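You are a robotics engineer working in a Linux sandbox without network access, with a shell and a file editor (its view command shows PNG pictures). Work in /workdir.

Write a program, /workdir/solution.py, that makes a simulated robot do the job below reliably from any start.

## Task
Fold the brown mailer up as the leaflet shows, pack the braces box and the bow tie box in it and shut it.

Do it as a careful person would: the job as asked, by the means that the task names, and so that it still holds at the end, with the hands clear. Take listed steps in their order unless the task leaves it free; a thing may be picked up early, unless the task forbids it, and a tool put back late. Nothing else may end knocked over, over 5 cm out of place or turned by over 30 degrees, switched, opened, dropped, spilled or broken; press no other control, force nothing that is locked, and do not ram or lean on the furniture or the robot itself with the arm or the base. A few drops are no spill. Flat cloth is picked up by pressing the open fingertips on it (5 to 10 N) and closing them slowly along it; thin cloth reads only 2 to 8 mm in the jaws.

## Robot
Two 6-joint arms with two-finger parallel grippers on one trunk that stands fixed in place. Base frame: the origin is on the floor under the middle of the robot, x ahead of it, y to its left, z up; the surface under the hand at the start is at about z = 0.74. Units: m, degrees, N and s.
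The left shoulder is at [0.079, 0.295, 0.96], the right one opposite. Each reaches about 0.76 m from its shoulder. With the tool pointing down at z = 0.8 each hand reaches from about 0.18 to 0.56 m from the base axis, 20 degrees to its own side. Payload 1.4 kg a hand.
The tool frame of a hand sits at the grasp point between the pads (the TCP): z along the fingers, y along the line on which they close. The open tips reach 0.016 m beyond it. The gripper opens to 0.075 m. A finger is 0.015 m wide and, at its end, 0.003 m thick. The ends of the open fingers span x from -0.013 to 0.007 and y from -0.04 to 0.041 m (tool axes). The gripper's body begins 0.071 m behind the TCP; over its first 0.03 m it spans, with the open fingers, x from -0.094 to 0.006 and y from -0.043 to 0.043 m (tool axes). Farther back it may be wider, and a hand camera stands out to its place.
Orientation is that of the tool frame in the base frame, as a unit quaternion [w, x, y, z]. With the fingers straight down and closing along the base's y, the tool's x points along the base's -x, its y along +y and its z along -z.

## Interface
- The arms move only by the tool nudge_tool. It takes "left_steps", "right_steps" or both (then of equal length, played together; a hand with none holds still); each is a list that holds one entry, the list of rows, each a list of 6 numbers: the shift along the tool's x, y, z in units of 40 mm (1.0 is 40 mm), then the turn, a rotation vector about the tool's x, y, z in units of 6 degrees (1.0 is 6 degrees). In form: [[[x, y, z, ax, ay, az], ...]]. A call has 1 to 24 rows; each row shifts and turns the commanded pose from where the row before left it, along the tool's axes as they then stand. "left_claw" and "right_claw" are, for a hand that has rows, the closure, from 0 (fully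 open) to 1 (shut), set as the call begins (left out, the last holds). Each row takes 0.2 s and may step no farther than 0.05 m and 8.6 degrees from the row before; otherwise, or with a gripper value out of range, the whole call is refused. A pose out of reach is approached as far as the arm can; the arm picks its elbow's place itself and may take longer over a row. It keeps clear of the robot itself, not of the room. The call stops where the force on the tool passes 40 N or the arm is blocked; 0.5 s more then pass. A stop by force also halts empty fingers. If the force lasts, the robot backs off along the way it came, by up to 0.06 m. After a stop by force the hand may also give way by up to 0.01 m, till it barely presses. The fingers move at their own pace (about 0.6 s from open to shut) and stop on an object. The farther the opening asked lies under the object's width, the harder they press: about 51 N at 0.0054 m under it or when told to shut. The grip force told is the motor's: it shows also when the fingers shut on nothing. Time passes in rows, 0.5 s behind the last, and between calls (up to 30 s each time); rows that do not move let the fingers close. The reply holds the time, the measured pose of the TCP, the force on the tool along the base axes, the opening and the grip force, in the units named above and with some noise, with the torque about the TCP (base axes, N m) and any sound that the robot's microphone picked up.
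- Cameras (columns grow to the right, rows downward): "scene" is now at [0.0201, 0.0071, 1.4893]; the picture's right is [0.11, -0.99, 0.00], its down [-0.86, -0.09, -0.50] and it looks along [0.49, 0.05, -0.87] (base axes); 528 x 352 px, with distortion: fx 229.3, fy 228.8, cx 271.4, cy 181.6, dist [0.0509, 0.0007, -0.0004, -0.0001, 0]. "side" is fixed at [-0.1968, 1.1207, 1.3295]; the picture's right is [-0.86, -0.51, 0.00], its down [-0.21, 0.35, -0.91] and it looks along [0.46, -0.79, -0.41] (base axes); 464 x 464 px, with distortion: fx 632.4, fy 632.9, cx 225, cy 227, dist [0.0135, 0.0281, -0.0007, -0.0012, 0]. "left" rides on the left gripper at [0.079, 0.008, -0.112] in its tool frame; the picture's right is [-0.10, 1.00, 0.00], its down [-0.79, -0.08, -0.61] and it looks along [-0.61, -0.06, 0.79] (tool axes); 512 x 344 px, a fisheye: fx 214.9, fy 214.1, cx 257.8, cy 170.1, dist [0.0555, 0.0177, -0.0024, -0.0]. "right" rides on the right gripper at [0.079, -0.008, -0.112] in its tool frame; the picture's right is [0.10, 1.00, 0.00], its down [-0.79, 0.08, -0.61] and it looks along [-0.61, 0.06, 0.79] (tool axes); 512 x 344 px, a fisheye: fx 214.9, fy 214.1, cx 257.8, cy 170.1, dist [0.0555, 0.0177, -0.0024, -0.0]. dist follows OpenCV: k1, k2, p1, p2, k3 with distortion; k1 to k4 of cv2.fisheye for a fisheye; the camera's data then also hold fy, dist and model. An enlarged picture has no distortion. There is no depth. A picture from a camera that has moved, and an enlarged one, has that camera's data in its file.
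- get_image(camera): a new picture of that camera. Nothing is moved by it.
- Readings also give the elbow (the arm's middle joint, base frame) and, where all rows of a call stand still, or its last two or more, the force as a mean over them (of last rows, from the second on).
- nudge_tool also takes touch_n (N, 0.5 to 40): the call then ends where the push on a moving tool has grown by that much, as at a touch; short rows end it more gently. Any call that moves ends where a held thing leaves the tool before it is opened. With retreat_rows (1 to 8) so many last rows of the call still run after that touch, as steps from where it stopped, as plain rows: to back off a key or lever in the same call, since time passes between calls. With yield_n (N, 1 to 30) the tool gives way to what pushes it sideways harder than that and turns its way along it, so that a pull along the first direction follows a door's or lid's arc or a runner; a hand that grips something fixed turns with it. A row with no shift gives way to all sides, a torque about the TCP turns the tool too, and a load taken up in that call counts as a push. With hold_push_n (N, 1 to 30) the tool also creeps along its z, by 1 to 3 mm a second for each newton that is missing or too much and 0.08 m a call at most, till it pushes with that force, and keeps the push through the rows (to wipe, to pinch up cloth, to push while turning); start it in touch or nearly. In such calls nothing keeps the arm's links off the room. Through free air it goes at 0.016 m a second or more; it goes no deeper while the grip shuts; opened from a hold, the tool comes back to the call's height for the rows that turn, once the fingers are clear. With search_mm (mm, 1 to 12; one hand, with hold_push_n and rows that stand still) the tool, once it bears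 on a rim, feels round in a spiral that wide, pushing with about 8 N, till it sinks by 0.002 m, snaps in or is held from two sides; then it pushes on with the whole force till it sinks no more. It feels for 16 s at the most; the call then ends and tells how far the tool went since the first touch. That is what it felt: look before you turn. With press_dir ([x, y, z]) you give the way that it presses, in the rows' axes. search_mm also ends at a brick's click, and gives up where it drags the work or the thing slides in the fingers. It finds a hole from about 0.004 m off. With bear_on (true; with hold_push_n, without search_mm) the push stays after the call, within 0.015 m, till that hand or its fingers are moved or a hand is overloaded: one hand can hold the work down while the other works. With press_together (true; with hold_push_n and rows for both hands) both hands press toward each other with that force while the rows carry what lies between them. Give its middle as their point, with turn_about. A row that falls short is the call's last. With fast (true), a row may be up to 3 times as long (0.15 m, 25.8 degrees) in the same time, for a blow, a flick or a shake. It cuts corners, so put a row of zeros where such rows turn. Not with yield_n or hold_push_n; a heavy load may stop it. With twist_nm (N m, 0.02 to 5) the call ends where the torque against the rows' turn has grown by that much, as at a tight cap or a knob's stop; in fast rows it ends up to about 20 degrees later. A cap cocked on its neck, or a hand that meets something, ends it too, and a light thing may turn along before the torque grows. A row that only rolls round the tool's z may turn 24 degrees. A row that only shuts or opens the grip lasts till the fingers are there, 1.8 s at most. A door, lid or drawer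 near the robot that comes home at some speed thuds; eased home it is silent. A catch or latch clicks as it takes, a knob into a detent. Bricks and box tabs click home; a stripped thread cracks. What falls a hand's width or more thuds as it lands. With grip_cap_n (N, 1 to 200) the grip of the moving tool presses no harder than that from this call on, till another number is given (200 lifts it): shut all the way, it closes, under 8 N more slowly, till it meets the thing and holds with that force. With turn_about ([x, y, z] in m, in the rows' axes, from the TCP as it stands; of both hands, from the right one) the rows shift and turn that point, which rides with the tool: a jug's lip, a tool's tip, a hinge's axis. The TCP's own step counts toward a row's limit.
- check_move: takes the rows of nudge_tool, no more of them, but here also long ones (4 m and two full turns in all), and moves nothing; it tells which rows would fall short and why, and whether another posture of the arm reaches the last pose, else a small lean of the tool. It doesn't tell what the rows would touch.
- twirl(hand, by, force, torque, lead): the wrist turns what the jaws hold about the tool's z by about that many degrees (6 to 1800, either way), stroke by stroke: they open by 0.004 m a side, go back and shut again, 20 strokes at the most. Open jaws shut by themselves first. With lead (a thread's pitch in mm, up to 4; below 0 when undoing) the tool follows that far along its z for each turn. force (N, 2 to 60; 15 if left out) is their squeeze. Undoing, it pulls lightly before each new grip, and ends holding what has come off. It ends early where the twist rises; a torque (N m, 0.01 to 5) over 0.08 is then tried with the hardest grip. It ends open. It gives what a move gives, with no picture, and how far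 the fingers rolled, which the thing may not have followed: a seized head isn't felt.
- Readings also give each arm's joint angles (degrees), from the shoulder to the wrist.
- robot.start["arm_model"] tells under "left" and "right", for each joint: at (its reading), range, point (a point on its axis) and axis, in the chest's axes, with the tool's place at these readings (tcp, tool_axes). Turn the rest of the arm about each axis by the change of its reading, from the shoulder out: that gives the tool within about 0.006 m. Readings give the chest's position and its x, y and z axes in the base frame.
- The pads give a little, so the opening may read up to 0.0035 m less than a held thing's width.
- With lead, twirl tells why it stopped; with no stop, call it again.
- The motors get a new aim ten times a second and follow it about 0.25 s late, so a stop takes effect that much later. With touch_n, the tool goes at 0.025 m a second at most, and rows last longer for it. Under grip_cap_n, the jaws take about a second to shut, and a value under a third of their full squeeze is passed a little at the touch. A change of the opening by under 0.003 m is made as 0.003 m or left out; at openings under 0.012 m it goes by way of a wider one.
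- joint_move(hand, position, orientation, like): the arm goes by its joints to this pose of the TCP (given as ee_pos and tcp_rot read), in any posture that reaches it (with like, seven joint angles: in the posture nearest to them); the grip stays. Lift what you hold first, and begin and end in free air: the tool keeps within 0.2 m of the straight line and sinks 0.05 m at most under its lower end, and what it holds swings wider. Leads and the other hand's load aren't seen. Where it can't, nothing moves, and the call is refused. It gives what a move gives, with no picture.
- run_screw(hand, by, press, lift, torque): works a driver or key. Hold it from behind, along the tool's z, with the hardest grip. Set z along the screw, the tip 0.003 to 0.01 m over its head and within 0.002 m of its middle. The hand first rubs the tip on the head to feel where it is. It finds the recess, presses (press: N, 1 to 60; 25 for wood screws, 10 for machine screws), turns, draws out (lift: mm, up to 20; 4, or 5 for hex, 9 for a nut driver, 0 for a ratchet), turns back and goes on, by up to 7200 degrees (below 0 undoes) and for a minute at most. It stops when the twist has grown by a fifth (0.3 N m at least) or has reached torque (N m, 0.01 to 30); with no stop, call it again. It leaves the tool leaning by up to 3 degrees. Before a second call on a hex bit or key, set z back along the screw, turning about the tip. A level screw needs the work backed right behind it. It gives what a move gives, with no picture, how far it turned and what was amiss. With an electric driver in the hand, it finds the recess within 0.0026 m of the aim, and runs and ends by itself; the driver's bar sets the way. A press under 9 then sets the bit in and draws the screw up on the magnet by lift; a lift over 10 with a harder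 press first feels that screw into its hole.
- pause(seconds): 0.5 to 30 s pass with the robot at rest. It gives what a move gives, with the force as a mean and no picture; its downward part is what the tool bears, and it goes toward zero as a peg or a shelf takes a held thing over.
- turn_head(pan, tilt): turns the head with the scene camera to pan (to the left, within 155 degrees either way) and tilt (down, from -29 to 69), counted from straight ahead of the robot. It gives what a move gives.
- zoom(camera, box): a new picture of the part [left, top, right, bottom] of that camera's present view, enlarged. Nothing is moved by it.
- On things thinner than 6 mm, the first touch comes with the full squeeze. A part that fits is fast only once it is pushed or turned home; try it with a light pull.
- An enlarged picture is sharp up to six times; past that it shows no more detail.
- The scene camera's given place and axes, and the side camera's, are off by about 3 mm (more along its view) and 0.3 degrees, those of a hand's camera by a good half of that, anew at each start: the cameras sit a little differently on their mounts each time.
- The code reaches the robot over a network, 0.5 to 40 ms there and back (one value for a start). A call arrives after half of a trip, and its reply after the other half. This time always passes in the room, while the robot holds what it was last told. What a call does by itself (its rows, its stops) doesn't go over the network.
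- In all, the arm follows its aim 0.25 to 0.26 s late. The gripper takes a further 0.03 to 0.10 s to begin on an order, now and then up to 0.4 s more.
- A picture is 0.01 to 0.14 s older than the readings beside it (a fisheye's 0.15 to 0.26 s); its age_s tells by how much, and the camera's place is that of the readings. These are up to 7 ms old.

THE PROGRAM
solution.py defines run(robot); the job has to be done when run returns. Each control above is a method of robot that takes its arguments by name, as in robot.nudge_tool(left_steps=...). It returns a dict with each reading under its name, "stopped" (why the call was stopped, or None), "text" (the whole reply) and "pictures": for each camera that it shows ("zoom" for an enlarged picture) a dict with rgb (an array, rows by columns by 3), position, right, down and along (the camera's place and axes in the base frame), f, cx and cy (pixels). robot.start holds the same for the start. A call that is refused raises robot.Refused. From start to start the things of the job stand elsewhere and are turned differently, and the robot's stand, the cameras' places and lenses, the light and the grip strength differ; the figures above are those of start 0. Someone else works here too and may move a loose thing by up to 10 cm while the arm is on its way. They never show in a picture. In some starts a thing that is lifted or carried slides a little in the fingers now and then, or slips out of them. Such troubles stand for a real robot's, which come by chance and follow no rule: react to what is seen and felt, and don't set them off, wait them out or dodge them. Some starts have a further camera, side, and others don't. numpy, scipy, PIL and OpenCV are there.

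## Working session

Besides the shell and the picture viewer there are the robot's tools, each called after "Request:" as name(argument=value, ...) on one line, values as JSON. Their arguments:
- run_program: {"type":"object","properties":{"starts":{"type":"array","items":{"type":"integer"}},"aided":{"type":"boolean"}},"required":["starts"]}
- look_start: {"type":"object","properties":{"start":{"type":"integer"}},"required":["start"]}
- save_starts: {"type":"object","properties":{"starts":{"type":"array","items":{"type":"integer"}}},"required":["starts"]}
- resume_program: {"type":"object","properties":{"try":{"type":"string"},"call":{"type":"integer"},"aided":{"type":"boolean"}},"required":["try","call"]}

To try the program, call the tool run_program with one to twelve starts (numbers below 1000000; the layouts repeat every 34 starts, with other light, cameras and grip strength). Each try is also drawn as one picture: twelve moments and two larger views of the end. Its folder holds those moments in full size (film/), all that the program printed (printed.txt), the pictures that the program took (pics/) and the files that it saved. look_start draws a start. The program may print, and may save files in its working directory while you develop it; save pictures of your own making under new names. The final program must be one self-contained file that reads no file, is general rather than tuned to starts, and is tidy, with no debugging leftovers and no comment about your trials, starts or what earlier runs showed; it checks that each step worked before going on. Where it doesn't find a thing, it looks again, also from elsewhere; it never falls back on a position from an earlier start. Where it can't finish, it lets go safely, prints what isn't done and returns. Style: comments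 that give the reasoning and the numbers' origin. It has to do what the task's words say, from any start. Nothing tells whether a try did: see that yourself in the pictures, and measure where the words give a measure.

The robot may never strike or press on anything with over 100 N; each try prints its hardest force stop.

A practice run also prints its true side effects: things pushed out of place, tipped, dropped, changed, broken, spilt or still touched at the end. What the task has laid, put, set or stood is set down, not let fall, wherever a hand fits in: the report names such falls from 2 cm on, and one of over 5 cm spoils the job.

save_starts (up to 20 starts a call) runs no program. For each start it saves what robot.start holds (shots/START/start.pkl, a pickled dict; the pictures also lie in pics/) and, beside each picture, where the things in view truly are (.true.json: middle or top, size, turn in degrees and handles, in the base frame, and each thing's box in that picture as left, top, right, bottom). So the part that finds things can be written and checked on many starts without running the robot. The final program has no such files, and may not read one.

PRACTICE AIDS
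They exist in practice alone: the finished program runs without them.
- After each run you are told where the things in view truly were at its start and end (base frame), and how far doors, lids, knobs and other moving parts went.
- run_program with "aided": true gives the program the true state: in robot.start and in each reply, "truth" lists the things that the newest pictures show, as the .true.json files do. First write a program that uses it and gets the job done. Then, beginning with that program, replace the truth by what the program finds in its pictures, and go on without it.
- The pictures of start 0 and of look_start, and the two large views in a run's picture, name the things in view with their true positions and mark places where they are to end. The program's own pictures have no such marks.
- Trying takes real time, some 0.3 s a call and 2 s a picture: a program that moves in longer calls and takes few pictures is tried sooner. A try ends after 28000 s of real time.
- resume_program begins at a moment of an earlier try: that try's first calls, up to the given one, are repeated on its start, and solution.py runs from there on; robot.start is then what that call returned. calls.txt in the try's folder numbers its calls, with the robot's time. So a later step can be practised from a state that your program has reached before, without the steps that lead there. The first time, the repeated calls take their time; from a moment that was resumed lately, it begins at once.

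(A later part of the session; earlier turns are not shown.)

Request:
run_program(starts=[0,1,2,4,5,6,7,8,10,11], aided=true)

```text
start 0: the program ran to its end; ended at 895 s after 545 calls; force stops 0; side effects: none; picture: runs/088_start0/film.png
truly, at the start (base frame, m): brown mailer middle [0.463, 0.097, 0.741], turned -152.0 degrees; braces box middle [0.426, -0.341, 0.749], turned 78.0 degrees; brown mailer inside top [0.465, 0.094, 0.743], turned -152.0 degrees; bow tie box middle [0.434, 0.474, 0.749], turned 112.0 degrees; brown mailer right front ear middle [0.321, 0.119, 0.741], turned to -0.0 degrees (shut 90.0, open 0.0); brown mailer front wall middle [0.422, 0.174, 0.741], turned to 0.0 degrees (shut 90.0, open 0.0); brown mailer right inner wall middle [0.294, 0.008, 0.741], turned to 0.0 degrees (shut 90.0, open 0.0); brown mailer right wall top middle [0.323, 0.024, 0.741], turned to 0.0 degrees (shut 90.0, open 0.0); brown mailer right back ear middle [0.401, -0.032, 0.741], turned to 0.0 degrees (shut 90.0, open 0.0); brown mailer right outer wall middle [0.353, 0.039, 0.741], turned to -0.0 degrees (shut 90.0, open 0.0); brown mailer right lid wing middle [0.451, -0.104, 0.741], turned to 0.0 degrees (shut 90.0, open 0.0); brown mailer left front ear middle [0.524, 0.227, 0.741], turned to -0.0 degrees (shut 90.0, open 0.0); brown mailer left outer wall middle [0.572, 0.155, 0.741], turned to -0.0 degrees (shut 90.0, open 0.0); brown mailer back wall middle [0.503, 0.02, 0.741], turned to -0.0 degrees (shut 90.0, open 0.0); brown mailer left wall top middle [0.602, 0.171, 0.741], turned to 0.0 degrees (shut 90.0, open 0.0); brown mailer lid middle [0.543, -0.055, 0.741], turned to -0.0 degrees (shut 90.0, open 0.0)
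truly, at the end (base frame, m): brown mailer middle [0.38, 0.001, 0.741], turned -90.0 degrees; braces box middle [0.381, 0.0, 0.752], turned 90.0 degrees; brown mailer inside top [0.384, 0.001, 0.743], turned -90.0 degrees; bow tie box middle [0.383, 0.004, 0.77], turned 91.0 degrees; brown mailer left wall top middle [0.38, 0.092, 0.802], turned to 91.9 degrees (shut 90.0, open 0.0); brown mailer right wall top middle [0.38, -0.089, 0.803], turned to 83.8 degrees (shut 90.0, open 0.0); brown mailer left front ear middle [0.348, 0.092, 0.771], turned to 89.5 degrees (shut 90.0, open 0.0); brown mailer left outer wall middle [0.38, 0.095, 0.772], turned to 89.6 degrees (shut 90.0, open 0.0); brown mailer right front ear middle [0.348, -0.089, 0.771], turned to 89.5 degrees (shut 90.0, open 0.0); brown mailer right outer wall middle [0.38, -0.092, 0.772], turned to 89.6 degrees (shut 90.0, open 0.0); brown mailer left inner wall middle [0.38, 0.088, 0.772], turned to 87.4 degrees (shut 90.0, open 0.0); brown mailer left lid wing middle [0.38, 0.083, 0.779], turned to 92.3 degrees (shut 90.0, open 0.0); brown mailer right inner wall middle [0.38, -0.085, 0.773], turned to 95.5 degrees (shut 90.0, open 0.0); brown mailer right lid wing middle [0.38, -0.08, 0.779], turned to 92.7 degrees (shut 90.0, open 0.0); brown mailer left back ear middle [0.411, 0.092, 0.77], turned to 89.5 degrees (shut 90.0, open 0.0); brown mailer right back ear middle [0.411, -0.089, 0.77], turned to 89.5 degrees (shut 90.0, open 0.0)
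truly, parts that move: brown mailer right front ear turns from 90 (shut) to 0 (open) degrees: -0 at the start, -28.2 to 149.7 on the way, 89.5 at the end; brown mailer front wall turns from 90 (shut) to 0 (open) degrees: 0 at the start, 0 to 147.1 on the way, 89.1 at the end; brown mailer right inner wall turns from 90 (shut) to 0 (open) degrees: 0 at the start, -1.8 to 109.6 on the way, 95.5 at the end; brown mailer right wall top turns from 90 (shut) to 0 (open) degrees: 0 at the start, -0.1 to 98.7 on the way, 83.8 at the end; brown mailer right back ear turns from 90 (shut) to 0 (open) degrees: 0 at the start, -50.2 to 138 on the way, 89.5 at the end; brown mailer right outer wall turns from 90 (shut) to 0 (open) degrees: -0 at the start, -0.2 to 90.4 on the way, 89.6 at the end; brown mailer right lid wing turns from 90 (shut) to 0 (open) degrees: 0 at the start, 0 to 157 on the way, 92.7 at the end; brown mailer left front ear turns from 90 (shut) to 0 (open) degrees: -0 at the start, -21.6 to 148.1 on the way, 89.5 at the end

start 1: the program ran to its end; ended at 451 s after 287 calls; force stops 0; side effects: none; picture: runs/088_start1/film.png
truly, at the start (base frame, m): brown mailer middle [0.502, -0.087, 0.741], turned 58.0 degrees; braces box middle [0.561, -0.458, 0.749], turned 61.0 degrees; brown mailer inside top [0.499, -0.084, 0.743], turned 58.0 degrees; bow tie box middle [0.417, 0.412, 0.749], turned -70.0 degrees; brown mailer left inner wall middle [0.401, -0.249, 0.741], turned to 0.0 degrees (shut 90.0, open 0.0); brown mailer right lid wing middle [0.41, 0.093, 0.741], turned to 0.0 degrees (shut 90.0, open 0.0); brown mailer tuck flap middle [0.286, 0.047, 0.741], turned to -0.0 degrees (shut 90.0, open 0.0); brown mailer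 left wall top middle [0.419, -0.221, 0.741], turned to 0.0 degrees (shut 90.0, open 0.0)
truly, at the end (base frame, m): brown mailer middle [0.442, -0.003, 0.741], turned -93.0 degrees; braces box middle [0.561, -0.458, 0.749], turned 61.0 degrees; brown mailer inside top [0.446, -0.003, 0.743], turned -93.0 degrees; bow tie box middle [0.417, 0.412, 0.749], turned -70.0 degrees; brown mailer right inner wall middle [0.432, -0.189, 0.76], turned to 1.0 degrees (shut 90.0, open 0.0); brown mailer left inner wall middle [0.452, 0.188, 0.742], turned to 0.0 degrees (shut 90.0, open 0.0); brown mailer left front ear middle [0.388, 0.115, 0.77], turned to -1.1 degrees (shut 90.0, open 0.0); brown mailer left wall top middle [0.45, 0.155, 0.742], turned to -0.0 degrees (shut 90.0, open 0.0); brown mailer left lid wing middle [0.501, 0.099, 0.858], turned to 0.4 degrees (shut 90.0, open 0.0); brown mailer right wall top middle [0.434, -0.16, 0.743], turned to 29.1 degrees (shut 90.0, open 0.0); brown mailer right front ear middle [0.374, -0.114, 0.77], turned to -5.6 degrees (shut 90.0, open 0.0); brown mailer right lid wing middle [0.49, -0.11, 0.858], turned to 0.3 degrees (shut 90.0, open 0.0); brown mailer left outer wall middle [0.448, 0.121, 0.742], turned to 0.2 degrees (shut 90.0, open 0.0); brown mailer right outer wall middle [0.435, -0.127, 0.742], turned to 0.0 degrees (shut 90.0, open 0.0)
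truly, parts that move: brown mailer left inner wall turns from 90 (shut) to 0 (open) degrees: 0 at the start, 0 to 0.1 on the way, 0 at the end; brown mailer right lid wing turns from 90 (shut) to 0 (open) degrees: 0 at the start, 0 to 0.3 on the way, 0.3 at the end; brown mailer tuck flap turns from 90 (shut) to 0 (open) degrees: -0 at the start, -0 to 0.1 on the way, 0.1 at the end; brown mailer left wall top turns from 90 (shut) to 0 (open) degrees: 0 at the start, -0.1 to 0.6 on the way, -0 at the end; brown mailer left outer wall turns from 90 (shut) to 0 (open) degrees: -0 at the start, -0 to 2.3 on the way, 0.2 at the end; brown mailer left front ear turns from 90 (shut) to 0 (open) degrees: -0 at the start, -7.8 to 0.2 on the way, -1.1 at the end; brown mailer left back ear turns from 90 (shut) to 0 (open) degrees: 0 at the start, -48.9 to 0.6 on the way, -26.4 at the end; brown mailer back wall turns from 90 (shut) to 0 (open) degrees: -0 at the start, -0.3 to 153.9 on the way, 90.8 at the end

start 2: the program ran to its end; ended at 906 s after 561 calls; force stops 0; side effects: none; picture: runs/088_start2/film.png
truly, at the start (base frame, m): brown mailer middle [0.448, -0.141, 0.741], turned -82.0 degrees; braces box middle [0.497, -0.549, 0.749], turned -20.0 degrees; brown mailer inside top [0.452, -0.141, 0.743], turned -82.0 degrees; bow tie box middle [0.565, 0.263, 0.749], turned -151.0 degrees; brown mailer right inner wall middle [0.476, -0.33, 0.741], turned to 0.0 degrees (shut 90.0, open 0.0); brown mailer right front ear middle [0.38, -0.268, 0.741], turned to -0.0 degrees (shut 90.0, open 0.0); brown mailer right wall top middle [0.471, -0.298, 0.741], turned to 0.0 degrees (shut 90.0, open 0.0); brown mailer left inner wall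 middle [0.42, 0.048, 0.741], turned to 0.0 degrees (shut 90.0, open 0.0); brown mailer right outer wall middle [0.466, -0.264, 0.741], turned to -0.0 degrees (shut 90.0, open 0.0)
truly, at the end (base frame, m): brown mailer middle [0.377, 0.01, 0.741], turned -92.0 degrees; braces box middle [0.38, 0.006, 0.752], turned 88.0 degrees; brown mailer inside top [0.381, 0.01, 0.743], turned -92.0 degrees; bow tie box middle [0.381, 0.011, 0.77], turned 88.0 degrees; brown mailer left wall top middle [0.38, 0.1, 0.802], turned to 90.9 degrees (shut 90.0, open 0.0); brown mailer right wall top middle [0.374, -0.08, 0.803], turned to 82.4 degrees (shut 90.0, open 0.0); brown mailer left front ear middle [0.348, 0.101, 0.771], turned to 89.5 degrees (shut 90.0, open 0.0); brown mailer left outer wall middle [0.38, 0.104, 0.772], turned to 89.6 degrees (shut 90.0, open 0.0); brown mailer left inner wall middle [0.38, 0.096, 0.772], turned to 88.4 degrees (shut 90.0, open 0.0); brown mailer left lid wing middle [0.379, 0.091, 0.779], turned to 93.2 degrees (shut 90.0, open 0.0); brown mailer right outer wall middle [0.374, -0.083, 0.772], turned to 89.6 degrees (shut 90.0, open 0.0); brown mailer right front ear middle [0.342, -0.079, 0.771], turned to 89.5 degrees (shut 90.0, open 0.0); brown mailer left back ear middle [0.411, 0.099, 0.77], turned to 89.5 degrees (shut 90.0, open 0.0); brown mailer right inner wall middle [0.374, -0.076, 0.773], turned to 96.9 degrees (shut 90.0, open 0.0); brown mailer right lid wing middle [0.374, -0.07, 0.779], turned to 93.8 degrees (shut 90.0, open 0.0); brown mailer right back ear middle [0.405, -0.081, 0.77], turned to 89.5 degrees (shut 90.0, open 0.0)
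truly, parts that move: brown mailer right inner wall turns from 90 (shut) to 0 (open) degrees: 0 at the start, -2.3 to 111.8 on the way, 96.9 at the end; brown mailer right front ear turns from 90 (shut) to 0 (open) degrees: -0 at the start, -26.1 to 150.2 on the way, 89.5 at the end; brown mailer right wall top turns from 90 (shut) to 0 (open) degrees: 0 at the start, 0 to 98.5 on the way, 82.4 at the end; brown mailer left inner wall turns from 90 (shut) to 0 (open) degrees: 0 at the start, -0.1 to 109.3 on the way, 88.4 at the end; brown mailer right outer wall turns from 90 (shut) to 0 (open) degrees: -0 at the start, -0.2 to 90.4 on the way, 89.6 at the end; brown mailer front wall turns from 90 (shut) to 0 (open) degrees: 0 at the start, 0 to 145.9 on the way, 89.1 at the end; brown mailer right back ear turns from 90 (shut) to 0 (open) degrees: 0 at the start, -50.3 to 141.5 on the way, 89.5 at the end; brown mailer left back ear turns from 90 (shut) to 0 (open) degrees: 0 at the start, -48.2 to 142.9 on the way, 89.5 at the end

start 4: the program ran to its end; ended at 996 s after 610 calls; force stops 1, the hardest at 40 N; side effects: none; picture: runs/088_start4/film.png
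truly, at the start (base frame, m): brown mailer middle [0.361, 0.025, 0.741], turned 42.0 degrees; braces box middle [0.407, -0.316, 0.749], turned 21.0 degrees; brown mailer inside top [0.358, 0.028, 0.743], turned 42.0 degrees; bow tie box middle [0.456, 0.374, 0.749], turned 10.0 degrees; brown mailer back wall middle [0.302, 0.089, 0.741], turned to -0.0 degrees (shut 90.0, open 0.0); brown mailer lid middle [0.245, 0.152, 0.741], turned to -0.0 degrees (shut 90.0, open 0.0); brown mailer right lid wing middle [0.321, 0.223, 0.741], turned to 0.0 degrees (shut 90.0, open 0.0); brown mailer right back ear middle [0.388, 0.166, 0.741], turned to 0.0 degrees (shut 90.0, open 0.0); brown mailer left outer wall middle [0.27, -0.059, 0.741], turned to -0.0 degrees (shut 90.0, open 0.0); brown mailer left wall top middle [0.245, -0.082, 0.741], turned to 0.0 degrees (shut 90.0, open 0.0); brown mailer left inner wall middle [0.22, -0.104, 0.741], turned to 0.0 degrees (shut 90.0, open 0.0); brown mailer left back ear middle [0.219, 0.01, 0.741], turned to 0.0 degrees (shut 90.0, open 0.0); brown mailer left front ear middle [0.334, -0.116, 0.741], turned to -0.0 degrees (shut 90.0, open 0.0); brown mailer tuck flap middle [0.19, 0.212, 0.741], turned to -0.0 degrees (shut 90.0, open 0.0); brown mailer left lid wing middle [0.167, 0.082, 0.741], turned to 0.0 degrees (shut 90.0, open 0.0); brown mailer right outer wall middle [0.453, 0.109, 0.741], turned to -0.0 degrees (shut 90.0, open 0.0)
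truly, at the end (base frame, m): brown mailer middle [0.37, 0.007, 0.741], turned -91.0 degrees; braces box middle [0.372, 0.004, 0.752], turned 89.0 degrees; brown mailer inside top [0.374, 0.007, 0.743], turned -91.0 degrees; bow tie box middle [0.373, 0.011, 0.77], turned -91.0 degrees; brown mailer left wall top middle [0.371, 0.097, 0.803], turned to 81.1 degrees (shut 90.0, open 0.0); brown mailer left front ear middle [0.339, 0.097, 0.771], turned to 89.5 degrees (shut 90.0, open 0.0); brown mailer left outer wall middle [0.371, 0.1, 0.772], turned to 89.6 degrees (shut 90.0, open 0.0); brown mailer right wall top middle [0.369, -0.084, 0.803], turned to 82.8 degrees (shut 90.0, open 0.0); brown mailer left lid wing middle [0.368, 0.087, 0.788], turned to 93.2 degrees (shut 90.0, open 0.0); brown mailer left inner wall middle [0.371, 0.093, 0.774], turned to 98.2 degrees (shut 90.0, open 0.0); brown mailer left back ear middle [0.402, 0.096, 0.77], turned to 89.5 degrees (shut 90.0, open 0.0); brown mailer right front ear middle [0.337, -0.083, 0.771], turned to 89.5 degrees (shut 90.0, open 0.0); brown mailer right outer wall middle [0.369, -0.087, 0.772], turned to 89.6 degrees (shut 90.0, open 0.0); brown mailer right lid wing middle [0.366, -0.074, 0.788], turned to 93.9 degrees (shut 90.0, open 0.0); brown mailer right inner wall middle [0.369, -0.08, 0.773], turned to 96.5 degrees (shut 90.0, open 0.0); brown mailer right back ear middle [0.4, -0.084, 0.77], turned to 89.5 degrees (shut 90.0, open 0.0)
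truly, parts that move: brown mailer back wall turns from 90 (shut) to 0 (open) degrees: -0 at the start, -0.2 to 153.5 on the way, 91.3 at the end; brown mailer lid turns from 90 (shut) to 0 (open) degrees: -0 at the start, -74 to 88.4 on the way, 81 at the end; brown mailer right lid wing turns from 90 (shut) to 0 (open) degrees: 0 at the start, 0 to 159.3 on the way, 93.9 at the end; brown mailer right back ear turns from 90 (shut) to 0 (open) degrees: 0 at the start, -49.5 to 143.1 on the way, 89.5 at the end; brown mailer left outer wall turns from 90 (shut) to 0 (open) degrees: -0 at the start, -0 to 90.4 on the way, 89.6 at the end; brown mailer left wall top turns from 90 (shut) to 0 (open) degrees: 0 at the start, -0.1 to 99.4 on the way, 81.1 at the end; brown mailer left inner wall turns from 90 (shut) to 0 (open) degrees: 0 at the start, 0 to 107.4 on the way, 98.2 at the end; brown mailer left back ear turns from 90 (shut) to 0 (open) degrees: 0 at the start, -47.3 to 139.7 on the way, 89.5 at the end

start 5: the program ran to its end; ended at 980 s after 583 calls; force stops 0; side effects: none; picture: runs/088_start5/film.png
truly, at the start (base frame, m): brown mailer middle [0.463, -0.055, 0.741], turned -26.0 degrees; braces box middle [0.505, -0.284, 0.749], turned -154.0 degrees; brown mailer inside top [0.464, -0.051, 0.743], turned -26.0 degrees; bow tie box middle [0.333, 0.187, 0.749], turned 12.0 degrees; brown mailer left inner wall middle [0.29, 0.028, 0.741], turned to 0.0 degrees (shut 90.0, open 0.0); brown mailer left back ear middle [0.396, 0.072, 0.741], turned to 0.0 degrees (shut 90.0, open 0.0); brown mailer left wall top middle [0.32, 0.013, 0.741], turned to 0.0 degrees (shut 90.0, open 0.0); brown mailer left outer wall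 middle [0.351, -0.001, 0.741], turned to -0.0 degrees (shut 90.0, open 0.0); brown mailer left lid wing middle [0.443, 0.147, 0.741], turned to 0.0 degrees (shut 90.0, open 0.0); brown mailer left front ear middle [0.322, -0.082, 0.741], turned to -0.0 degrees (shut 90.0, open 0.0); brown mailer back wall middle [0.5, 0.024, 0.741], turned to -0.0 degrees (shut 90.0, open 0.0); brown mailer lid middle [0.537, 0.101, 0.741], turned to -0.0 degrees (shut 90.0, open 0.0); brown mailer tuck flap middle [0.572, 0.175, 0.741], turned to -0.0 degrees (shut 90.0, open 0.0); brown mailer front wall middle [0.425, -0.133, 0.741], turned to 0.0 degrees (shut 90.0, open 0.0); brown mailer right back ear middle [0.603, -0.027, 0.741], turned to 0.0 degrees (shut 90.0, open 0.0); brown mailer right lid wing middle [0.632, 0.056, 0.741], turned to 0.0 degrees (shut 90.0, open 0.0)
truly, at the end (base frame, m): brown mailer middle [0.371, 0.007, 0.741], turned -90.0 degrees; braces box middle [0.376, 0.007, 0.752], turned -90.0 degrees; brown mailer inside top [0.375, 0.007, 0.743], turned -90.0 degrees; bow tie box middle [0.375, 0.005, 0.77], turned -90.0 degrees; brown mailer left wall top middle [0.371, 0.098, 0.802], turned to 90.9 degrees (shut 90.0, open 0.0); brown mailer right wall top middle [0.371, -0.083, 0.803], turned to 82.8 degrees (shut 90.0, open 0.0); brown mailer left front ear middle [0.339, 0.097, 0.771], turned to 89.5 degrees (shut 90.0, open 0.0); brown mailer left outer wall middle [0.371, 0.101, 0.772], turned to 89.6 degrees (shut 90.0, open 0.0); brown mailer left inner wall middle [0.371, 0.094, 0.772], turned to 88.4 degrees (shut 90.0, open 0.0); brown mailer left lid wing middle [0.371, 0.088, 0.779], turned to 93.2 degrees (shut 90.0, open 0.0); brown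 mailer right front ear middle [0.339, -0.083, 0.771], turned to 89.5 degrees (shut 90.0, open 0.0); brown mailer right outer wall middle [0.371, -0.086, 0.772], turned to 89.6 degrees (shut 90.0, open 0.0); brown mailer left back ear middle [0.402, 0.097, 0.77], turned to 89.5 degrees (shut 90.0, open 0.0); brown mailer right inner wall middle [0.371, -0.079, 0.773], turned to 96.4 degrees (shut 90.0, open 0.0); brown mailer right lid wing middle [0.371, -0.073, 0.779], turned to 93.6 degrees (shut 90.0, open 0.0); brown mailer right back ear middle [0.402, -0.083, 0.77], turned to 89.5 degrees (shut 90.0, open 0.0)
truly, parts that move: brown mailer left inner wall turns from 90 (shut) to 0 (open) degrees: 0 at the start, 0 to 108.7 on the way, 88.4 at the end; brown mailer left back ear turns from 90 (shut) to 0 (open) degrees: 0 at the start, -47.6 to 143.4 on the way, 89.5 at the end; brown mailer left wall top turns from 90 (shut) to 0 (open) degrees: 0 at the start, 0 to 98.5 on the way, 90.9 at the end; brown mailer left outer wall turns from 90 (shut) to 0 (open) degrees: -0 at the start, -0 to 90.4 on the way, 89.6 at the end; brown mailer left lid wing turns from 90 (shut) to 0 (open) degrees: 0 at the start, 0 to 157.9 on the way, 93.2 at the end; brown mailer left front ear turns from 90 (shut) to 0 (open) degrees: -0 at the start, -19.7 to 148.5 on the way, 89.5 at the end; brown mailer back wall turns from 90 (shut) to 0 (open) degrees: -0 at the start, -0.2 to 153.7 on the way, 91.2 at the end; brown mailer lid turns from 90 (shut) to 0 (open) degrees: -0 at the start, -77.1 to 90.2 on the way, 89.9 at the end

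start 6: the program ran to its end; ended at 961 s after 575 calls; force stops 0; side effects: none; picture: runs/088_start6/film.png
truly, at the start (base frame, m): brown mailer middle [0.435, -0.064, 0.741], turned 1.0 degrees; braces box middle [0.558, -0.385, 0.749], turned -9.0 degrees; brown mailer inside top [0.435, -0.06, 0.743], turned 1.0 degrees; bow tie box middle [0.379, 0.285, 0.749], turned 174.0 degrees; brown mailer left back ear middle [0.318, 0.019, 0.741], turned to 0.0 degrees (shut 90.0, open 0.0); brown mailer left lid wing middle [0.326, 0.107, 0.741], turned to 0.0 degrees (shut 90.0, open 0.0); brown mailer left wall top middle [0.277, -0.068, 0.741], turned to -0.0 degrees (shut 90.0, open 0.0); brown mailer left inner wall middle [0.244, -0.068, 0.741], turned to -0.0 degrees (shut 90.0, open 0.0); brown mailer left outer wall middle [0.311, -0.067, 0.741], turned to -0.0 degrees (shut 90.0, open 0.0); brown mailer back wall middle [0.432, 0.024, 0.741], turned to -0.0 degrees (shut 90.0, open 0.0); brown mailer lid middle [0.43, 0.109, 0.741], turned to -0.0 degrees (shut 90.0, open 0.0); brown mailer tuck flap middle [0.428, 0.191, 0.741], turned to -0.0 degrees (shut 90.0, open 0.0); brown mailer left front ear middle [0.322, -0.152, 0.741], turned to -0.0 degrees (shut 90.0, open 0.0); brown mailer front wall middle [0.437, -0.15, 0.741], turned to 0.0 degrees (shut 90.0, open 0.0); brown mailer right lid wing middle [0.535, 0.112, 0.741], turned to 0.0 degrees (shut 90.0, open 0.0); brown mailer right back ear middle [0.547, 0.025, 0.741], turned to 0.0 degrees (shut 90.0, open 0.0)
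truly, at the end (base frame, m): brown mailer middle [0.386, 0.007, 0.741], turned -90.0 degrees; braces box middle [0.388, 0.006, 0.752], turned 91.0 degrees; brown mailer inside top [0.39, 0.007, 0.743], turned -90.0 degrees; bow tie box middle [0.389, 0.006, 0.77], turned 91.0 degrees; brown mailer left wall top middle [0.385, 0.097, 0.803], turned to 89.5 degrees (shut 90.0, open 0.0); brown mailer right wall top middle [0.387, -0.083, 0.803], turned to 85.0 degrees (shut 90.0, open 0.0); brown mailer left front ear middle [0.353, 0.097, 0.771], turned to 89.5 degrees (shut 90.0, open 0.0); brown mailer left outer wall middle [0.385, 0.1, 0.772], turned to 89.5 degrees (shut 90.0, open 0.0); brown mailer left inner wall middle [0.385, 0.093, 0.773], turned to 89.8 degrees (shut 90.0, open 0.0); brown mailer right front ear middle [0.355, -0.084, 0.771], turned to 89.5 degrees (shut 90.0, open 0.0); brown mailer left lid wing middle [0.385, 0.088, 0.779], turned to 92.4 degrees (shut 90.0, open 0.0); brown mailer right outer wall middle [0.387, -0.087, 0.772], turned to 89.6 degrees (shut 90.0, open 0.0); brown mailer left back ear middle [0.416, 0.097, 0.77], turned to 89.5 degrees (shut 90.0, open 0.0); brown mailer right inner wall middle [0.387, -0.08, 0.773], turned to 94.3 degrees (shut 90.0, open 0.0); brown mailer right lid wing middle [0.387, -0.074, 0.779], turned to 92.9 degrees (shut 90.0, open 0.0); brown mailer right back ear middle [0.418, -0.083, 0.77], turned to 89.5 degrees (shut 90.0, open 0.0)
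truly, parts that move: brown mailer left back ear turns from 90 (shut) to 0 (open) degrees: 0 at the start, -46.7 to 140.5 on the way, 89.5 at the end; brown mailer left lid wing turns from 90 (shut) to 0 (open) degrees: 0 at the start, 0 to 156.4 on the way, 92.4 at the end; brown mailer left wall top turns from 90 (shut) to 0 (open) degrees: -0 at the start, -0 to 99.3 on the way, 89.5 at the end; brown mailer left inner wall turns from 90 (shut) to 0 (open) degrees: -0 at the start, -0 to 109.6 on the way, 89.8 at the end; brown mailer left outer wall turns from 90 (shut) to 0 (open) degrees: -0 at the start, -0 to 90.4 on the way, 89.5 at the end; brown mailer back wall turns from 90 (shut) to 0 (open) degrees: -0 at the start, -0.3 to 153.4 on the way, 91.2 at the end; brown mailer lid turns from 90 (shut) to 0 (open) degrees: -0 at the start, -76.5 to 90.4 on the way, 90.1 at the end; brown mailer tuck flap turns from 90 (shut) to 0 (open) degrees: -0 at the start, -0 to 145 on the way, 89.6 at the end

start 7: the program ran to its end; ended at 1038 s after 651 calls; force stops 2, the hardest at 40 N; side effects: none; picture: runs/088_start7/film.png
truly, at the start (base frame, m): brown mailer middle [0.461, 0.136, 0.741], turned -14.0 degrees; braces box middle [0.438, -0.329, 0.749], turned -13.0 degrees; brown mailer inside top [0.462, 0.14, 0.743], turned -14.0 degrees; bow tie box middle [0.294, 0.397, 0.749], turned 35.0 degrees; brown mailer left back ear middle [0.37, 0.246, 0.741], turned to 0.0 degrees (shut 90.0, open 0.0); brown mailer left wall top middle [0.308, 0.173, 0.741], turned to 0.0 degrees (shut 90.0, open 0.0); brown mailer left inner wall middle [0.276, 0.18, 0.741], turned to 0.0 degrees (shut 90.0, open 0.0); brown mailer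 left outer wall middle [0.341, 0.165, 0.741], turned to -0.0 degrees (shut 90.0, open 0.0); brown mailer left lid wing middle [0.4, 0.329, 0.741], turned to 0.0 degrees (shut 90.0, open 0.0); brown mailer left front ear middle [0.33, 0.079, 0.741], turned to -0.0 degrees (shut 90.0, open 0.0); brown mailer back wall middle [0.482, 0.221, 0.741], turned to -0.0 degrees (shut 90.0, open 0.0); brown mailer lid middle [0.502, 0.304, 0.741], turned to -0.0 degrees (shut 90.0, open 0.0); brown mailer front wall middle [0.441, 0.051, 0.741], turned to 0.0 degrees (shut 90.0, open 0.0); brown mailer tuck flap middle [0.521, 0.383, 0.741], turned to -0.0 degrees (shut 90.0, open 0.0); brown mailer right back ear middle [0.593, 0.192, 0.741], turned to 0.0 degrees (shut 90.0, open 0.0); brown mailer right lid wing middle [0.603, 0.28, 0.741], turned to 0.0 degrees (shut 90.0, open 0.0)
truly, at the end (base frame, m): brown mailer middle [0.381, 0.001, 0.741], turned -89.0 degrees; braces box middle [0.381, -0.002, 0.752], turned 92.0 degrees; brown mailer inside top [0.385, 0.001, 0.743], turned -89.0 degrees; bow tie box middle [0.383, -0.002, 0.77], turned -89.0 degrees; brown mailer left wall top middle [0.379, 0.091, 0.803], turned to 88.5 degrees (shut 90.0, open 0.0); brown mailer right wall top middle [0.383, -0.09, 0.803], turned to 88.7 degrees (shut 90.0, open 0.0); brown mailer left front ear middle [0.347, 0.09, 0.771], turned to 89.5 degrees (shut 90.0, open 0.0); brown mailer left outer wall middle [0.379, 0.094, 0.772], turned to 89.5 degrees (shut 90.0, open 0.0); brown mailer left inner wall middle [0.38, 0.087, 0.773], turned to 90.8 degrees (shut 90.0, open 0.0); brown mailer right front ear middle [0.351, -0.09, 0.771], turned to 89.5 degrees (shut 90.0, open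 0.0); brown mailer left lid wing middle [0.38, 0.081, 0.779], turned to 95.0 degrees (shut 90.0, open 0.0); brown mailer right outer wall middle [0.383, -0.093, 0.772], turned to 89.5 degrees (shut 90.0, open 0.0); brown mailer left back ear middle [0.41, 0.091, 0.77], turned to 89.5 degrees (shut 90.0, open 0.0); brown mailer right inner wall middle [0.383, -0.086, 0.773], turned to 90.6 degrees (shut 90.0, open 0.0); brown mailer right lid wing middle [0.383, -0.08, 0.779], turned to 93.3 degrees (shut 90.0, open 0.0); brown mailer right back ear middle [0.414, -0.089, 0.77], turned to 89.5 degrees (shut 90.0, open 0.0)
truly, parts that move: brown mailer left back ear turns from 90 (shut) to 0 (open) degrees: 0 at the start, -47.7 to 142.2 on the way, 89.5 at the end; brown mailer left wall top turns from 90 (shut) to 0 (open) degrees: 0 at the start, 0 to 98.5 on the way, 88.5 at the end; brown mailer left inner wall turns from 90 (shut) to 0 (open) degrees: 0 at the start, -0.1 to 99.2 on the way, 90.8 at the end; brown mailer left outer wall turns from 90 (shut) to 0 (open) degrees: -0 at the start, -0.2 to 90.4 on the way, 89.5 at the end; brown mailer left lid wing turns from 90 (shut) to 0 (open) degrees: 0 at the start, 0 to 161.3 on the way, 95 at the end; brown mailer left front ear turns from 90 (shut) to 0 (open) degrees: -0 at the start, -20.7 to 150.6 on the way, 89.5 at the end; brown mailer back wall turns from 90 (shut) to 0 (open) degrees: -0 at the start, -0.3 to 153.6 on the way, 91.3 at the end; brown mailer lid turns from 90 (shut) to 0 (open) degrees: -0 at the start, -76.3 to 90.2 on the way, 90.2 at the end

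start 8: the program ran to its end; ended at 941 s after 584 calls; force stops 0; side effects: none; picture: runs/088_start8/film.png
truly, at the start (base frame, m): brown mailer middle [0.46, 0.067, 0.741], turned -107.0 degrees; braces box middle [0.4, -0.363, 0.749], turned -58.0 degrees; brown mailer inside top [0.464, 0.066, 0.743], turned -107.0 degrees; bow tie box middle [0.381, 0.378, 0.749], turned -68.0 degrees; brown mailer right front ear middle [0.345, -0.018, 0.741], turned to -0.0 degrees (shut 90.0, open 0.0); brown mailer right inner wall middle [0.406, -0.116, 0.741], turned to 0.0 degrees (shut 90.0, open 0.0); brown mailer right wall top middle [0.415, -0.084, 0.741], turned to 0.0 degrees (shut 90.0, open 0.0); brown mailer right outer wall middle [0.425, -0.051, 0.741], turned to -0.0 degrees (shut 90.0, open 0.0); brown mailer left front ear middle [0.411, 0.202, 0.741], turned to -0.0 degrees (shut 90.0, open 0.0); brown mailer front wall middle [0.377, 0.092, 0.741], turned to 0.0 degrees (shut 90.0, open 0.0); brown mailer left outer wall middle [0.496, 0.186, 0.741], turned to -0.0 degrees (shut 90.0, open 0.0); brown mailer left wall top middle [0.506, 0.219, 0.741], turned to 0.0 degrees (shut 90.0, open 0.0); brown mailer right back ear middle [0.51, -0.067, 0.741], turned to 0.0 degrees (shut 90.0, open 0.0); brown mailer left inner wall middle [0.515, 0.251, 0.741], turned to 0.0 degrees (shut 90.0, open 0.0); brown mailer left back ear middle [0.575, 0.153, 0.741], turned to 0.0 degrees (shut 90.0, open 0.0); brown mailer back wall middle [0.544, 0.042, 0.741], turned to -0.0 degrees (shut 90.0, open 0.0)
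truly, at the end (base frame, m): brown mailer middle [0.377, 0.005, 0.741], turned -90.0 degrees; braces box middle [0.381, 0.004, 0.752], turned 91.0 degrees; brown mailer inside top [0.381, 0.005, 0.743], turned -90.0 degrees; bow tie box middle [0.386, 0.01, 0.77], turned 90.0 degrees; brown mailer left wall top middle [0.377, 0.096, 0.803], turned to 84.4 degrees (shut 90.0, open 0.0); brown mailer right wall top middle [0.378, -0.085, 0.803], turned to 89.5 degrees (shut 90.0, open 0.0); brown mailer left front ear middle [0.345, 0.095, 0.771], turned to 89.5 degrees (shut 90.0, open 0.0); brown mailer left outer wall middle [0.377, 0.099, 0.772], turned to 89.6 degrees (shut 90.0, open 0.0); brown mailer right front ear middle [0.346, -0.085, 0.771], turned to 89.5 degrees (shut 90.0, open 0.0); brown mailer right outer wall middle [0.378, -0.088, 0.772], turned to 89.5 degrees (shut 90.0, open 0.0); brown mailer left inner wall middle [0.377, 0.092, 0.773], turned to 94.9 degrees (shut 90.0, open 0.0); brown mailer left lid wing middle [0.377, 0.086, 0.778], turned to 92.9 degrees (shut 90.0, open 0.0); brown mailer right inner wall middle [0.378, -0.081, 0.773], turned to 89.8 degrees (shut 90.0, open 0.0); brown mailer left back ear middle [0.408, 0.096, 0.77], turned to 89.5 degrees (shut 90.0, open 0.0); brown mailer right lid wing middle [0.378, -0.075, 0.778], turned to 93.7 degrees (shut 90.0, open 0.0); brown mailer right back ear middle [0.409, -0.085, 0.77], turned to 89.5 degrees (shut 90.0, open 0.0)
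truly, parts that move: brown mailer right front ear turns from 90 (shut) to 0 (open) degrees: -0 at the start, -27.6 to 149.6 on the way, 89.5 at the end; brown mailer right inner wall turns from 90 (shut) to 0 (open) degrees: 0 at the start, -2.3 to 98.6 on the way, 89.8 at the end; brown mailer right wall top turns from 90 (shut) to 0 (open) degrees: 0 at the start, 0 to 98.1 on the way, 89.5 at the end; brown mailer right outer wall turns from 90 (shut) to 0 (open) degrees: -0 at the start, -0.2 to 90.3 on the way, 89.5 at the end; brown mailer left front ear turns from 90 (shut) to 0 (open) degrees: -0 at the start, -19.6 to 144.9 on the way, 89.5 at the end; brown mailer front wall turns from 90 (shut) to 0 (open) degrees: 0 at the start, 0 to 146.4 on the way, 89.2 at the end; brown mailer left outer wall turns from 90 (shut) to 0 (open) degrees: -0 at the start, -0 to 90.4 on the way, 89.6 at the end; brown mailer left wall top turns from 90 (shut) to 0 (open) degrees: 0 at the start, 0 to 98.5 on the way, 84.4 at the end

start 10: the program ran to its end; ended at 584 s after 386 calls; force stops 0; side effects: none; picture: runs/088_start10/film.png
truly, at the start (base frame, m): brown mailer middle [0.464, 0.006, 0.741], turned -58.0 degrees; braces box middle [0.47, -0.401, 0.749], turned 28.0 degrees; brown mailer inside top [0.468, 0.008, 0.743], turned -58.0 degrees; bow tie box middle [0.655, 0.305, 0.749], turned 65.0 degrees; brown mailer left inner wall middle [0.363, 0.169, 0.741], turned to 0.0 degrees (shut 90.0, open 0.0); brown mailer left wall top middle [0.381, 0.14, 0.741], turned to 0.0 degrees (shut 90.0, open 0.0); brown mailer left outer wall middle [0.399, 0.112, 0.741], turned to -0.0 degrees (shut 90.0, open 0.0); brown mailer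 left back ear middle [0.476, 0.149, 0.741], turned to 0.0 degrees (shut 90.0, open 0.0)
truly, at the end (base frame, m): brown mailer middle [0.324, 0.024, 0.741], turned -89.0 degrees; braces box middle [0.47, -0.401, 0.749], turned 28.0 degrees; brown mailer inside top [0.328, 0.024, 0.743], turned -89.0 degrees; bow tie box middle [0.474, 0.363, 0.749], turned 0.0 degrees; brown mailer left inner wall middle [0.319, 0.215, 0.742], turned to 0.0 degrees (shut 90.0, open 0.0); brown mailer left lid wing middle [0.398, 0.13, 0.856], turned to 0.5 degrees (shut 90.0, open 0.0); brown mailer left wall top middle [0.32, 0.181, 0.742], turned to 0.0 degrees (shut 90.0, open 0.0); brown mailer right inner wall middle [0.328, -0.163, 0.759], turned to 0.9 degrees (shut 90.0, open 0.0); brown mailer left outer wall middle [0.321, 0.148, 0.742], turned to 0.0 degrees (shut 90.0, open 0.0); brown mailer left front ear middle [0.287, 0.113, 0.773], turned to 88.6 degrees (shut 90.0, open 0.0); brown mailer left back ear middle [0.359, 0.118, 0.775], turned to 82.2 degrees (shut 90.0, open 0.0); brown mailer right wall top middle [0.327, -0.134, 0.743], turned to 27.9 degrees (shut 90.0, open 0.0); brown mailer right lid wing middle [0.403, -0.079, 0.856], turned to -0.2 degrees (shut 90.0, open 0.0); brown mailer tuck flap middle [0.415, 0.026, 0.936], turned to -0.0 degrees (shut 90.0, open 0.0); brown mailer right outer wall middle [0.327, -0.1, 0.742], turned to 0.0 degrees (shut 90.0, open 0.0); brown mailer right front ear middle [0.291, -0.069, 0.773], turned to 86.3 degrees (shut 90.0, open 0.0)
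truly, parts that move: brown mailer left inner wall turns from 90 (shut) to 0 (open) degrees: 0 at the start, 0 to 0.1 on the way, 0 at the end; brown mailer left wall top turns from 90 (shut) to 0 (open) degrees: 0 at the start, -0.1 to 0 on the way, 0 at the end; brown mailer left outer wall turns from 90 (shut) to 0 (open) degrees: -0 at the start, -0 to 2.3 on the way, 0 at the end; brown mailer left back ear turns from 90 (shut) to 0 (open) degrees: 0 at the start, -48.6 to 140.3 on the way, 82.2 at the end; brown mailer front wall turns from 90 (shut) to 0 (open) degrees: 0 at the start, -0.1 to 141.4 on the way, 83.6 at the end; brown mailer right front ear turns from 90 (shut) to 0 (open) degrees: -0 at the start, -14.1 to 146.6 on the way, 86.3 at the end; brown mailer left front ear turns from 90 (shut) to 0 (open) degrees: -0 at the start, -6.5 to 150.4 on the way, 88.6 at the end; brown mailer right outer wall turns from 90 (shut) to 0 (open) degrees: -0 at the start, -0.3 to 11.7 on the way, 0 at the end

start 11: the program ran to its end; ended at 955 s after 582 calls; force stops 0; side effects: none; picture: runs/088_start11/film.png
truly, at the start (base frame, m): brown mailer middle [0.467, 0.075, 0.741], turned -153.0 degrees; braces box middle [0.446, -0.346, 0.749], turned -72.0 degrees; brown mailer inside top [0.469, 0.071, 0.743], turned -153.0 degrees; bow tie box middle [0.563, 0.375, 0.749], turned 107.0 degrees; brown mailer right back ear middle [0.403, -0.053, 0.741], turned to 0.0 degrees (shut 90.0, open 0.0); brown mailer right inner wall middle [0.296, -0.01, 0.741], turned to -0.0 degrees (shut 90.0, open 0.0); brown mailer right wall top middle [0.326, 0.004, 0.741], turned to -0.0 degrees (shut 90.0, open 0.0); brown mailer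 right lid wing middle [0.451, -0.127, 0.741], turned to 0.0 degrees (shut 90.0, open 0.0); brown mailer right outer wall middle [0.356, 0.02, 0.741], turned to -0.0 degrees (shut 90.0, open 0.0); brown mailer right front ear middle [0.326, 0.1, 0.741], turned to -0.0 degrees (shut 90.0, open 0.0); brown mailer back wall middle [0.506, -0.003, 0.741], turned to -0.0 degrees (shut 90.0, open 0.0); brown mailer lid middle [0.544, -0.079, 0.741], turned to -0.0 degrees (shut 90.0, open 0.0); brown mailer tuck flap middle [0.581, -0.152, 0.741], turned to -0.0 degrees (shut 90.0, open 0.0); brown mailer front wall middle [0.429, 0.153, 0.741], turned to 0.0 degrees (shut 90.0, open 0.0); brown mailer left lid wing middle [0.638, -0.033, 0.741], turned to 0.0 degrees (shut 90.0, open 0.0); brown mailer left back ear middle [0.608, 0.05, 0.741], turned to 0.0 degrees (shut 90.0, open 0.0)
truly, at the end (base frame, m): brown mailer middle [0.38, 0.009, 0.741], turned -90.0 degrees; braces box middle [0.383, 0.011, 0.752], turned 90.0 degrees; brown mailer inside top [0.384, 0.009, 0.743], turned -90.0 degrees; bow tie box middle [0.385, 0.007, 0.77], turned 91.0 degrees; brown mailer left wall top middle [0.38, 0.099, 0.802], turned to 90.6 degrees (shut 90.0, open 0.0); brown mailer right wall top middle [0.38, -0.081, 0.803], turned to 85.4 degrees (shut 90.0, open 0.0); brown mailer left front ear middle [0.348, 0.099, 0.771], turned to 89.5 degrees (shut 90.0, open 0.0); brown mailer left outer wall middle [0.38, 0.103, 0.772], turned to 89.5 degrees (shut 90.0, open 0.0); brown mailer left inner wall middle [0.38, 0.095, 0.772], turned to 88.8 degrees (shut 90.0, open 0.0); brown mailer left lid wing middle [0.38, 0.09, 0.779], turned to 93.0 degrees (shut 90.0, open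 0.0); brown mailer right front ear middle [0.348, -0.081, 0.771], turned to 89.5 degrees (shut 90.0, open 0.0); brown mailer right outer wall middle [0.38, -0.085, 0.772], turned to 89.6 degrees (shut 90.0, open 0.0); brown mailer left back ear middle [0.411, 0.099, 0.77], turned to 89.5 degrees (shut 90.0, open 0.0); brown mailer right inner wall middle [0.38, -0.077, 0.773], turned to 93.9 degrees (shut 90.0, open 0.0); brown mailer right lid wing middle [0.38, -0.072, 0.779], turned to 93.3 degrees (shut 90.0, open 0.0); brown mailer right back ear middle [0.411, -0.081, 0.77], turned to 89.5 degrees (shut 90.0, open 0.0)
truly, parts that move: brown mailer right back ear turns from 90 (shut) to 0 (open) degrees: 0 at the start, -50.5 to 138 on the way, 89.5 at the end; brown mailer right inner wall turns from 90 (shut) to 0 (open) degrees: -0 at the start, -1.8 to 109.5 on the way, 93.9 at the end; brown mailer right wall top turns from 90 (shut) to 0 (open) degrees: -0 at the start, -0 to 98.1 on the way, 85.4 at the end; brown mailer right lid wing turns from 90 (shut) to 0 (open) degrees: 0 at the start, 0 to 157.9 on the way, 93.3 at the end; brown mailer right outer wall turns from 90 (shut) to 0 (open) degrees: -0 at the start, -0.2 to 90.4 on the way, 89.6 at the end; brown mailer right front ear turns from 90 (shut) to 0 (open) degrees: -0 at the start, -21.4 to 153.1 on the way, 89.5 at the end; brown mailer back wall turns from 90 (shut) to 0 (open) degrees: -0 at the start, -0.2 to 153.7 on the way, 91.3 at the end; brown mailer lid turns from 90 (shut) to 0 (open) degrees: -0 at the start, -74.4 to 90.4 on the way, 90.3 at the end
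```

```bash
cd /workdir; dev/S 088 'TROUBLE|  end'
```

```text
[0] close call 545 t 895  
  end [380,1,0 y-90 t0] B=91 lid=90 tuck=90 rw=93 lw=92 F=89
[1] back call 246 t 344 STOPPED front it did not hold in 2 tries ['bend:96'] 
[2] close call 561 t 906  
  end [377,10,0 y-92 t0] B=91 lid=90 tuck=90 rw=94 lw=93 F=89
[4] close call 610 t 996  
  end [370,7,0 y-91 t0] B=91 lid=81 tuck=97 rw=94 lw=93 F=89
[5] close call 583 t 980  
  end [371,7,0 y-90 t0] B=91 lid=90 tuck=90 rw=94 lw=93 F=89
[6] close call 575 t 961  
  end [386,7,0 y-90 t0] B=91 lid=90 tuck=90 rw=93 lw=92 F=89
[7] close call 651 t 1038  
  TROUBLE stopped in row 5 (right hand): the force on the tool passed its limit at 40 N (the readings are from after the stop); the commanded pose is 
  TROUBLE stopped in row 8 (left hand): the force on the tool passed its limit at 40 N (the readings are from after the stop); the commanded pose is n
  end [382,1,0 y-89 t0] B=91 lid=76 tuck=100 rw=93 lw=95 F=89
  end [381,1,0 y-89 t0] B=91 lid=90 tuck=89 rw=93 lw=95 F=89
[8] close call 584 t 941  
  end [377,5,0 y-90 t0] B=91 lid=91 tuck=88 rw=94 lw=93 F=89
[10] ear_left_back call 348 t 537 STOPPED ear_right_back it did not hold in 2 tries ['bend:96'] 
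  TROUBLE the right hand cannot reach there ['turn_ear:196', 'fold_ear:171', 'approach:152', 'go:160', 'move:168']
  TROUBLE joint_move was refused: it found no way there; nothing moved ['turn_ear:196', 'fold_ear:171', 'approach:151', 'jump:133']
[11] close call 582 t 955  
  end [380,9,0 y-90 t0] B=91 lid=90 tuck=89 rw=93 lw=93 F=89
```

```bash
cd /workdir; cat solution.py; echo; echo "--- 1"; sed -n '/== recal/,$p' runs/088_start1/log.txt | cut -c1-170; grep near runs/088_start1/log.txt; echo "--- 10"; grep near runs/088_start10/log.txt; sed -n '/== front/,$p' runs/088_start10/log.txt | cut -c1-190
```

```text
import sys; sys.path[:0]=['/workdir/dev']
from harness import *
def run(robot): drive(robot,tries=2)

--- 1
== recal call 144 t 143
  hold [29.1 -0.2 -0.8] [ 0.3  0.  20.4]
  lifted [217.    0.   -1.7] [411,-12,0 y-94 t0] ro=5 rt=5 ri=5 lo=0 lt=-0 li=0
  lifted [217.2   0.   -1.7] [411,-12,0 y-94 t0] ro=6 rt=5 ri=5 lo=0 lt=-0 li=0
  pinched 2.1 [411,-12,0 y-94 t0] ro=9 rt=12 ri=14 lo=0 lt=-0 li=0
  hold [-127.7   -7.5   -8. ] [ 1.5 -1.7 22.1]
  track [414.4  -6.  -92.6] [412,-16,1 y-94 t0]  rt=28/29
== cock call 175 t 200
  hold [ -2.6 -84.1  -3.5] [ 0.  -2.3 24.2]
  pinched 2.1 [412,-15,1 y-94 t0] ro=4 rt=32 ri=-0 lo=0 lt=-0 li=0
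   ~~ 185 nudge_tool [-31.   2.  49.] -1.0 bend:96/achieve:87/start_wall:97
  tipped [381,-13,50 y-95 t62] F=61 B=-0 lid=-0 ro=0 rt=35 ri=3
   ~~ 187 nudge_tool [ 25.  -1. -26.] 1.0 bend:96/achieve:87/start_wall:100
   ~~ 190 nudge_tool [  4.   0. -24.] 0.0 bend:96/achieve:87/start_wall:102
  track [411.8  -3.  -92.2] [409,-12,0 y-94 t0]  F=24/25
== start_front call 196 t 239
   ~~ 201 nudge_tool [1. 4. 1.] 0.0 bend:96/achieve:86/bring:121/pinch_side:59
  pinched 2.1 [410,-6,1 y-94 t0] ro=2 rt=31 ri=2 lo=1 lt=-0 li=0
   ~~ 203 nudge_tool [-39.   5.   0.] 2.0 bend:96/achieve:86/bring:122/shift:108
  track [373.8   7.7 -90.2] [371,-1,1 y-92 t0]  
  hold [-4.4 68.2 -5.1] [ 1.2 -1.1 25.2]
  pinched 2.1 [371,0,1 y-92 t0] ro=6 rt=31 ri=-1 lo=0 lt=-0 li=0
   ~~ 219 nudge_tool [32. -2. 50.] 1.0 bend:96/achieve:87/start_wall:97
  tipped [403,-2,51 y-91 t63] F=26 B=63 lid=0 ro=0 rt=34 ri=3
   ~~ 221 nudge_tool [-26.   1. -26.] -1.0 bend:96/achieve:87/start_wall:100
   ~~ 224 nudge_tool [ -5.   1. -24.] -1.0 bend:96/achieve:87/start_wall:102
  track [374.4  10.4 -89.9] [372,2,0 y-92 t0]  B=26/26 rt=28/29
== start_back call 230 t 293
  hold [147.2  -9.2   0.4] [ 0.5  1.  27.2]
  bent [66.3  9.1 23.1] [ 2.9 -1.8 17.5] [371,2,0 y-92 t0] B=154 lid=2 lw=0 rw=0 rbe=-51 ro=-0
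  track [372.7  10.6 -89.7] [371,2,1 y-91 t0]  B=94/92 lid=-0/1 lbe=-26/-26 rbe=-28/-28
== back call 246 t 344
  pinched 2.1 [371,8,2 y-91 t1] ro=2 rt=31 ri=2 lo=0 lt=-0 li=0
   ~~ 252 nudge_tool [ 67. -10.  -2.] -1.0 bend:96/achieve:86/bring:122/shift:108
  track [440.4   7.6 -89.9] [438,-2,0 y-92 t0]  
  hold [15.7 17.2 -7. ] [-1.1 -1.1 25.7]
  bent [ 66.5 -32.6  17.3] [-12.2   7.8  30.3] [440,-3,0 y-93 t0] F=140 lfe=-4 rfe=-11
  track [442.9   7.3 -90.9] [440,-3,0 y-93 t0]  F=81/83 lfe=-0/-1 rfe=-1/-1
  hold [15.1 16.2 -7.8] [-2.  -1.5 26.2]
  bent [ 64.6 -30.1  19.2] [-10.5   7.1  29.9] [441,-3,0 y-93 t0] F=142 lfe=-8 rfe=-16
  track [444.5   7.6 -91. ] [442,-3,0 y-93 t0]  F=82/84 lfe=0/-1 rfe=-6/-6
STOPPED front it did not hold in 2 tries ['bend:96']
  near 304.0 far 740.0
--- 10
  near 296.0 far 768.0
== front call 286 t 407
  hold [26.  24.7 -5.9] [-1.9 -1.  27.7]
  bent [432,3,0 y-93 t0] lfe=150 F=75 B=90
  track [448.8   6.  -92.4] [433,3,0 y-93 t0]  lfe=88/89 F=74/75
== ear_left_front call 300 t 441
  hold [25.6 22.7 -8.4] [-2.1 -0.4 25.6]
  bent [433,3,0 y-93 t0] rfe=147 F=73 B=90
  pushed [433,3,0 y-93 t0] F=92 B=90
  track [450.6   6.8 -92.4] [435,3,0 y-93 t0]  rfe=86/86 F=83/84
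== ear_right_front call 320 t 485
   ~~ 325 nudge_tool [0. 4. 1.] 0.0 bend:96/achieve:86/bring:121/pinch_side:59
  pinched 2.1 [435,8,2 y-93 t1] ro=2 rt=30 ri=1 lo=0 lt=0 li=0
   ~~ 327 nudge_tool [-77.  -7.  -1.] 2.0 bend:96/achieve:86/bring:122/shift:108
  track [372.9   4.  -90.3] [358,1,0 y-91 t0]  
  hold [27.8 25.6 -4.7] [-4.6 -0.5 26.8]
  bent [358,1,0 y-91 t0] lbe=140 F=84 B=80
  track [374.    3.8 -90.2] [359,1,0 y-91 t0]  lbe=84/82 B=83/80
== ear_left_back call 348 t 537
  hold [25.9 25.1 -4.4] [-0.8 -1.  25.4]
  TROUBLE the right hand cannot reach there ['turn_ear:196', 'fold_ear:171', 'approach:152', 'go:160', 'move:168']
   ~~ 354 nudge_tool [-33.  21.   0.] 2.0 bend:96/achieve:90/clear_hands:73
  track [339.1  25.6 -88.2] [324,23,0 y-89 t0]  rbe=-27/-27 B=83/80
   ~~ 365 nudge_tool [0. 4. 1.] 0.0 bend:96/achieve:86/bring:121/pinch_side:59
  pinched 2.1 [325,28,2 y-89 t1] ro=2 rt=30 ri=2 lo=0 lt=0 li=0
   ~~ 367 nudge_tool [ 33. -25.  -1.] -1.0 bend:96/achieve:86/bring:122/shift:108
  track [373.3   6.2 -89.6] [358,3,1 y-90 t0]  
  hold [25.7 25.3 -5.3] [ 0.3 -0.1 25.1]
  TROUBLE joint_move was refused: it found no way there; nothing moved ['turn_ear:196', 'fold_ear:171', 'approach:151', 'jump:133']
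   ~~ 380 nudge_tool [-32.  19.   0.] 1.0 bend:96/achieve:90/clear_hands:73
  track [339.  26. -88.] [324,24,0 y-89 t0]  rbe=-28/-27 B=82/80
STOPPED ear_right_back it did not hold in 2 tries ['bend:96']
```

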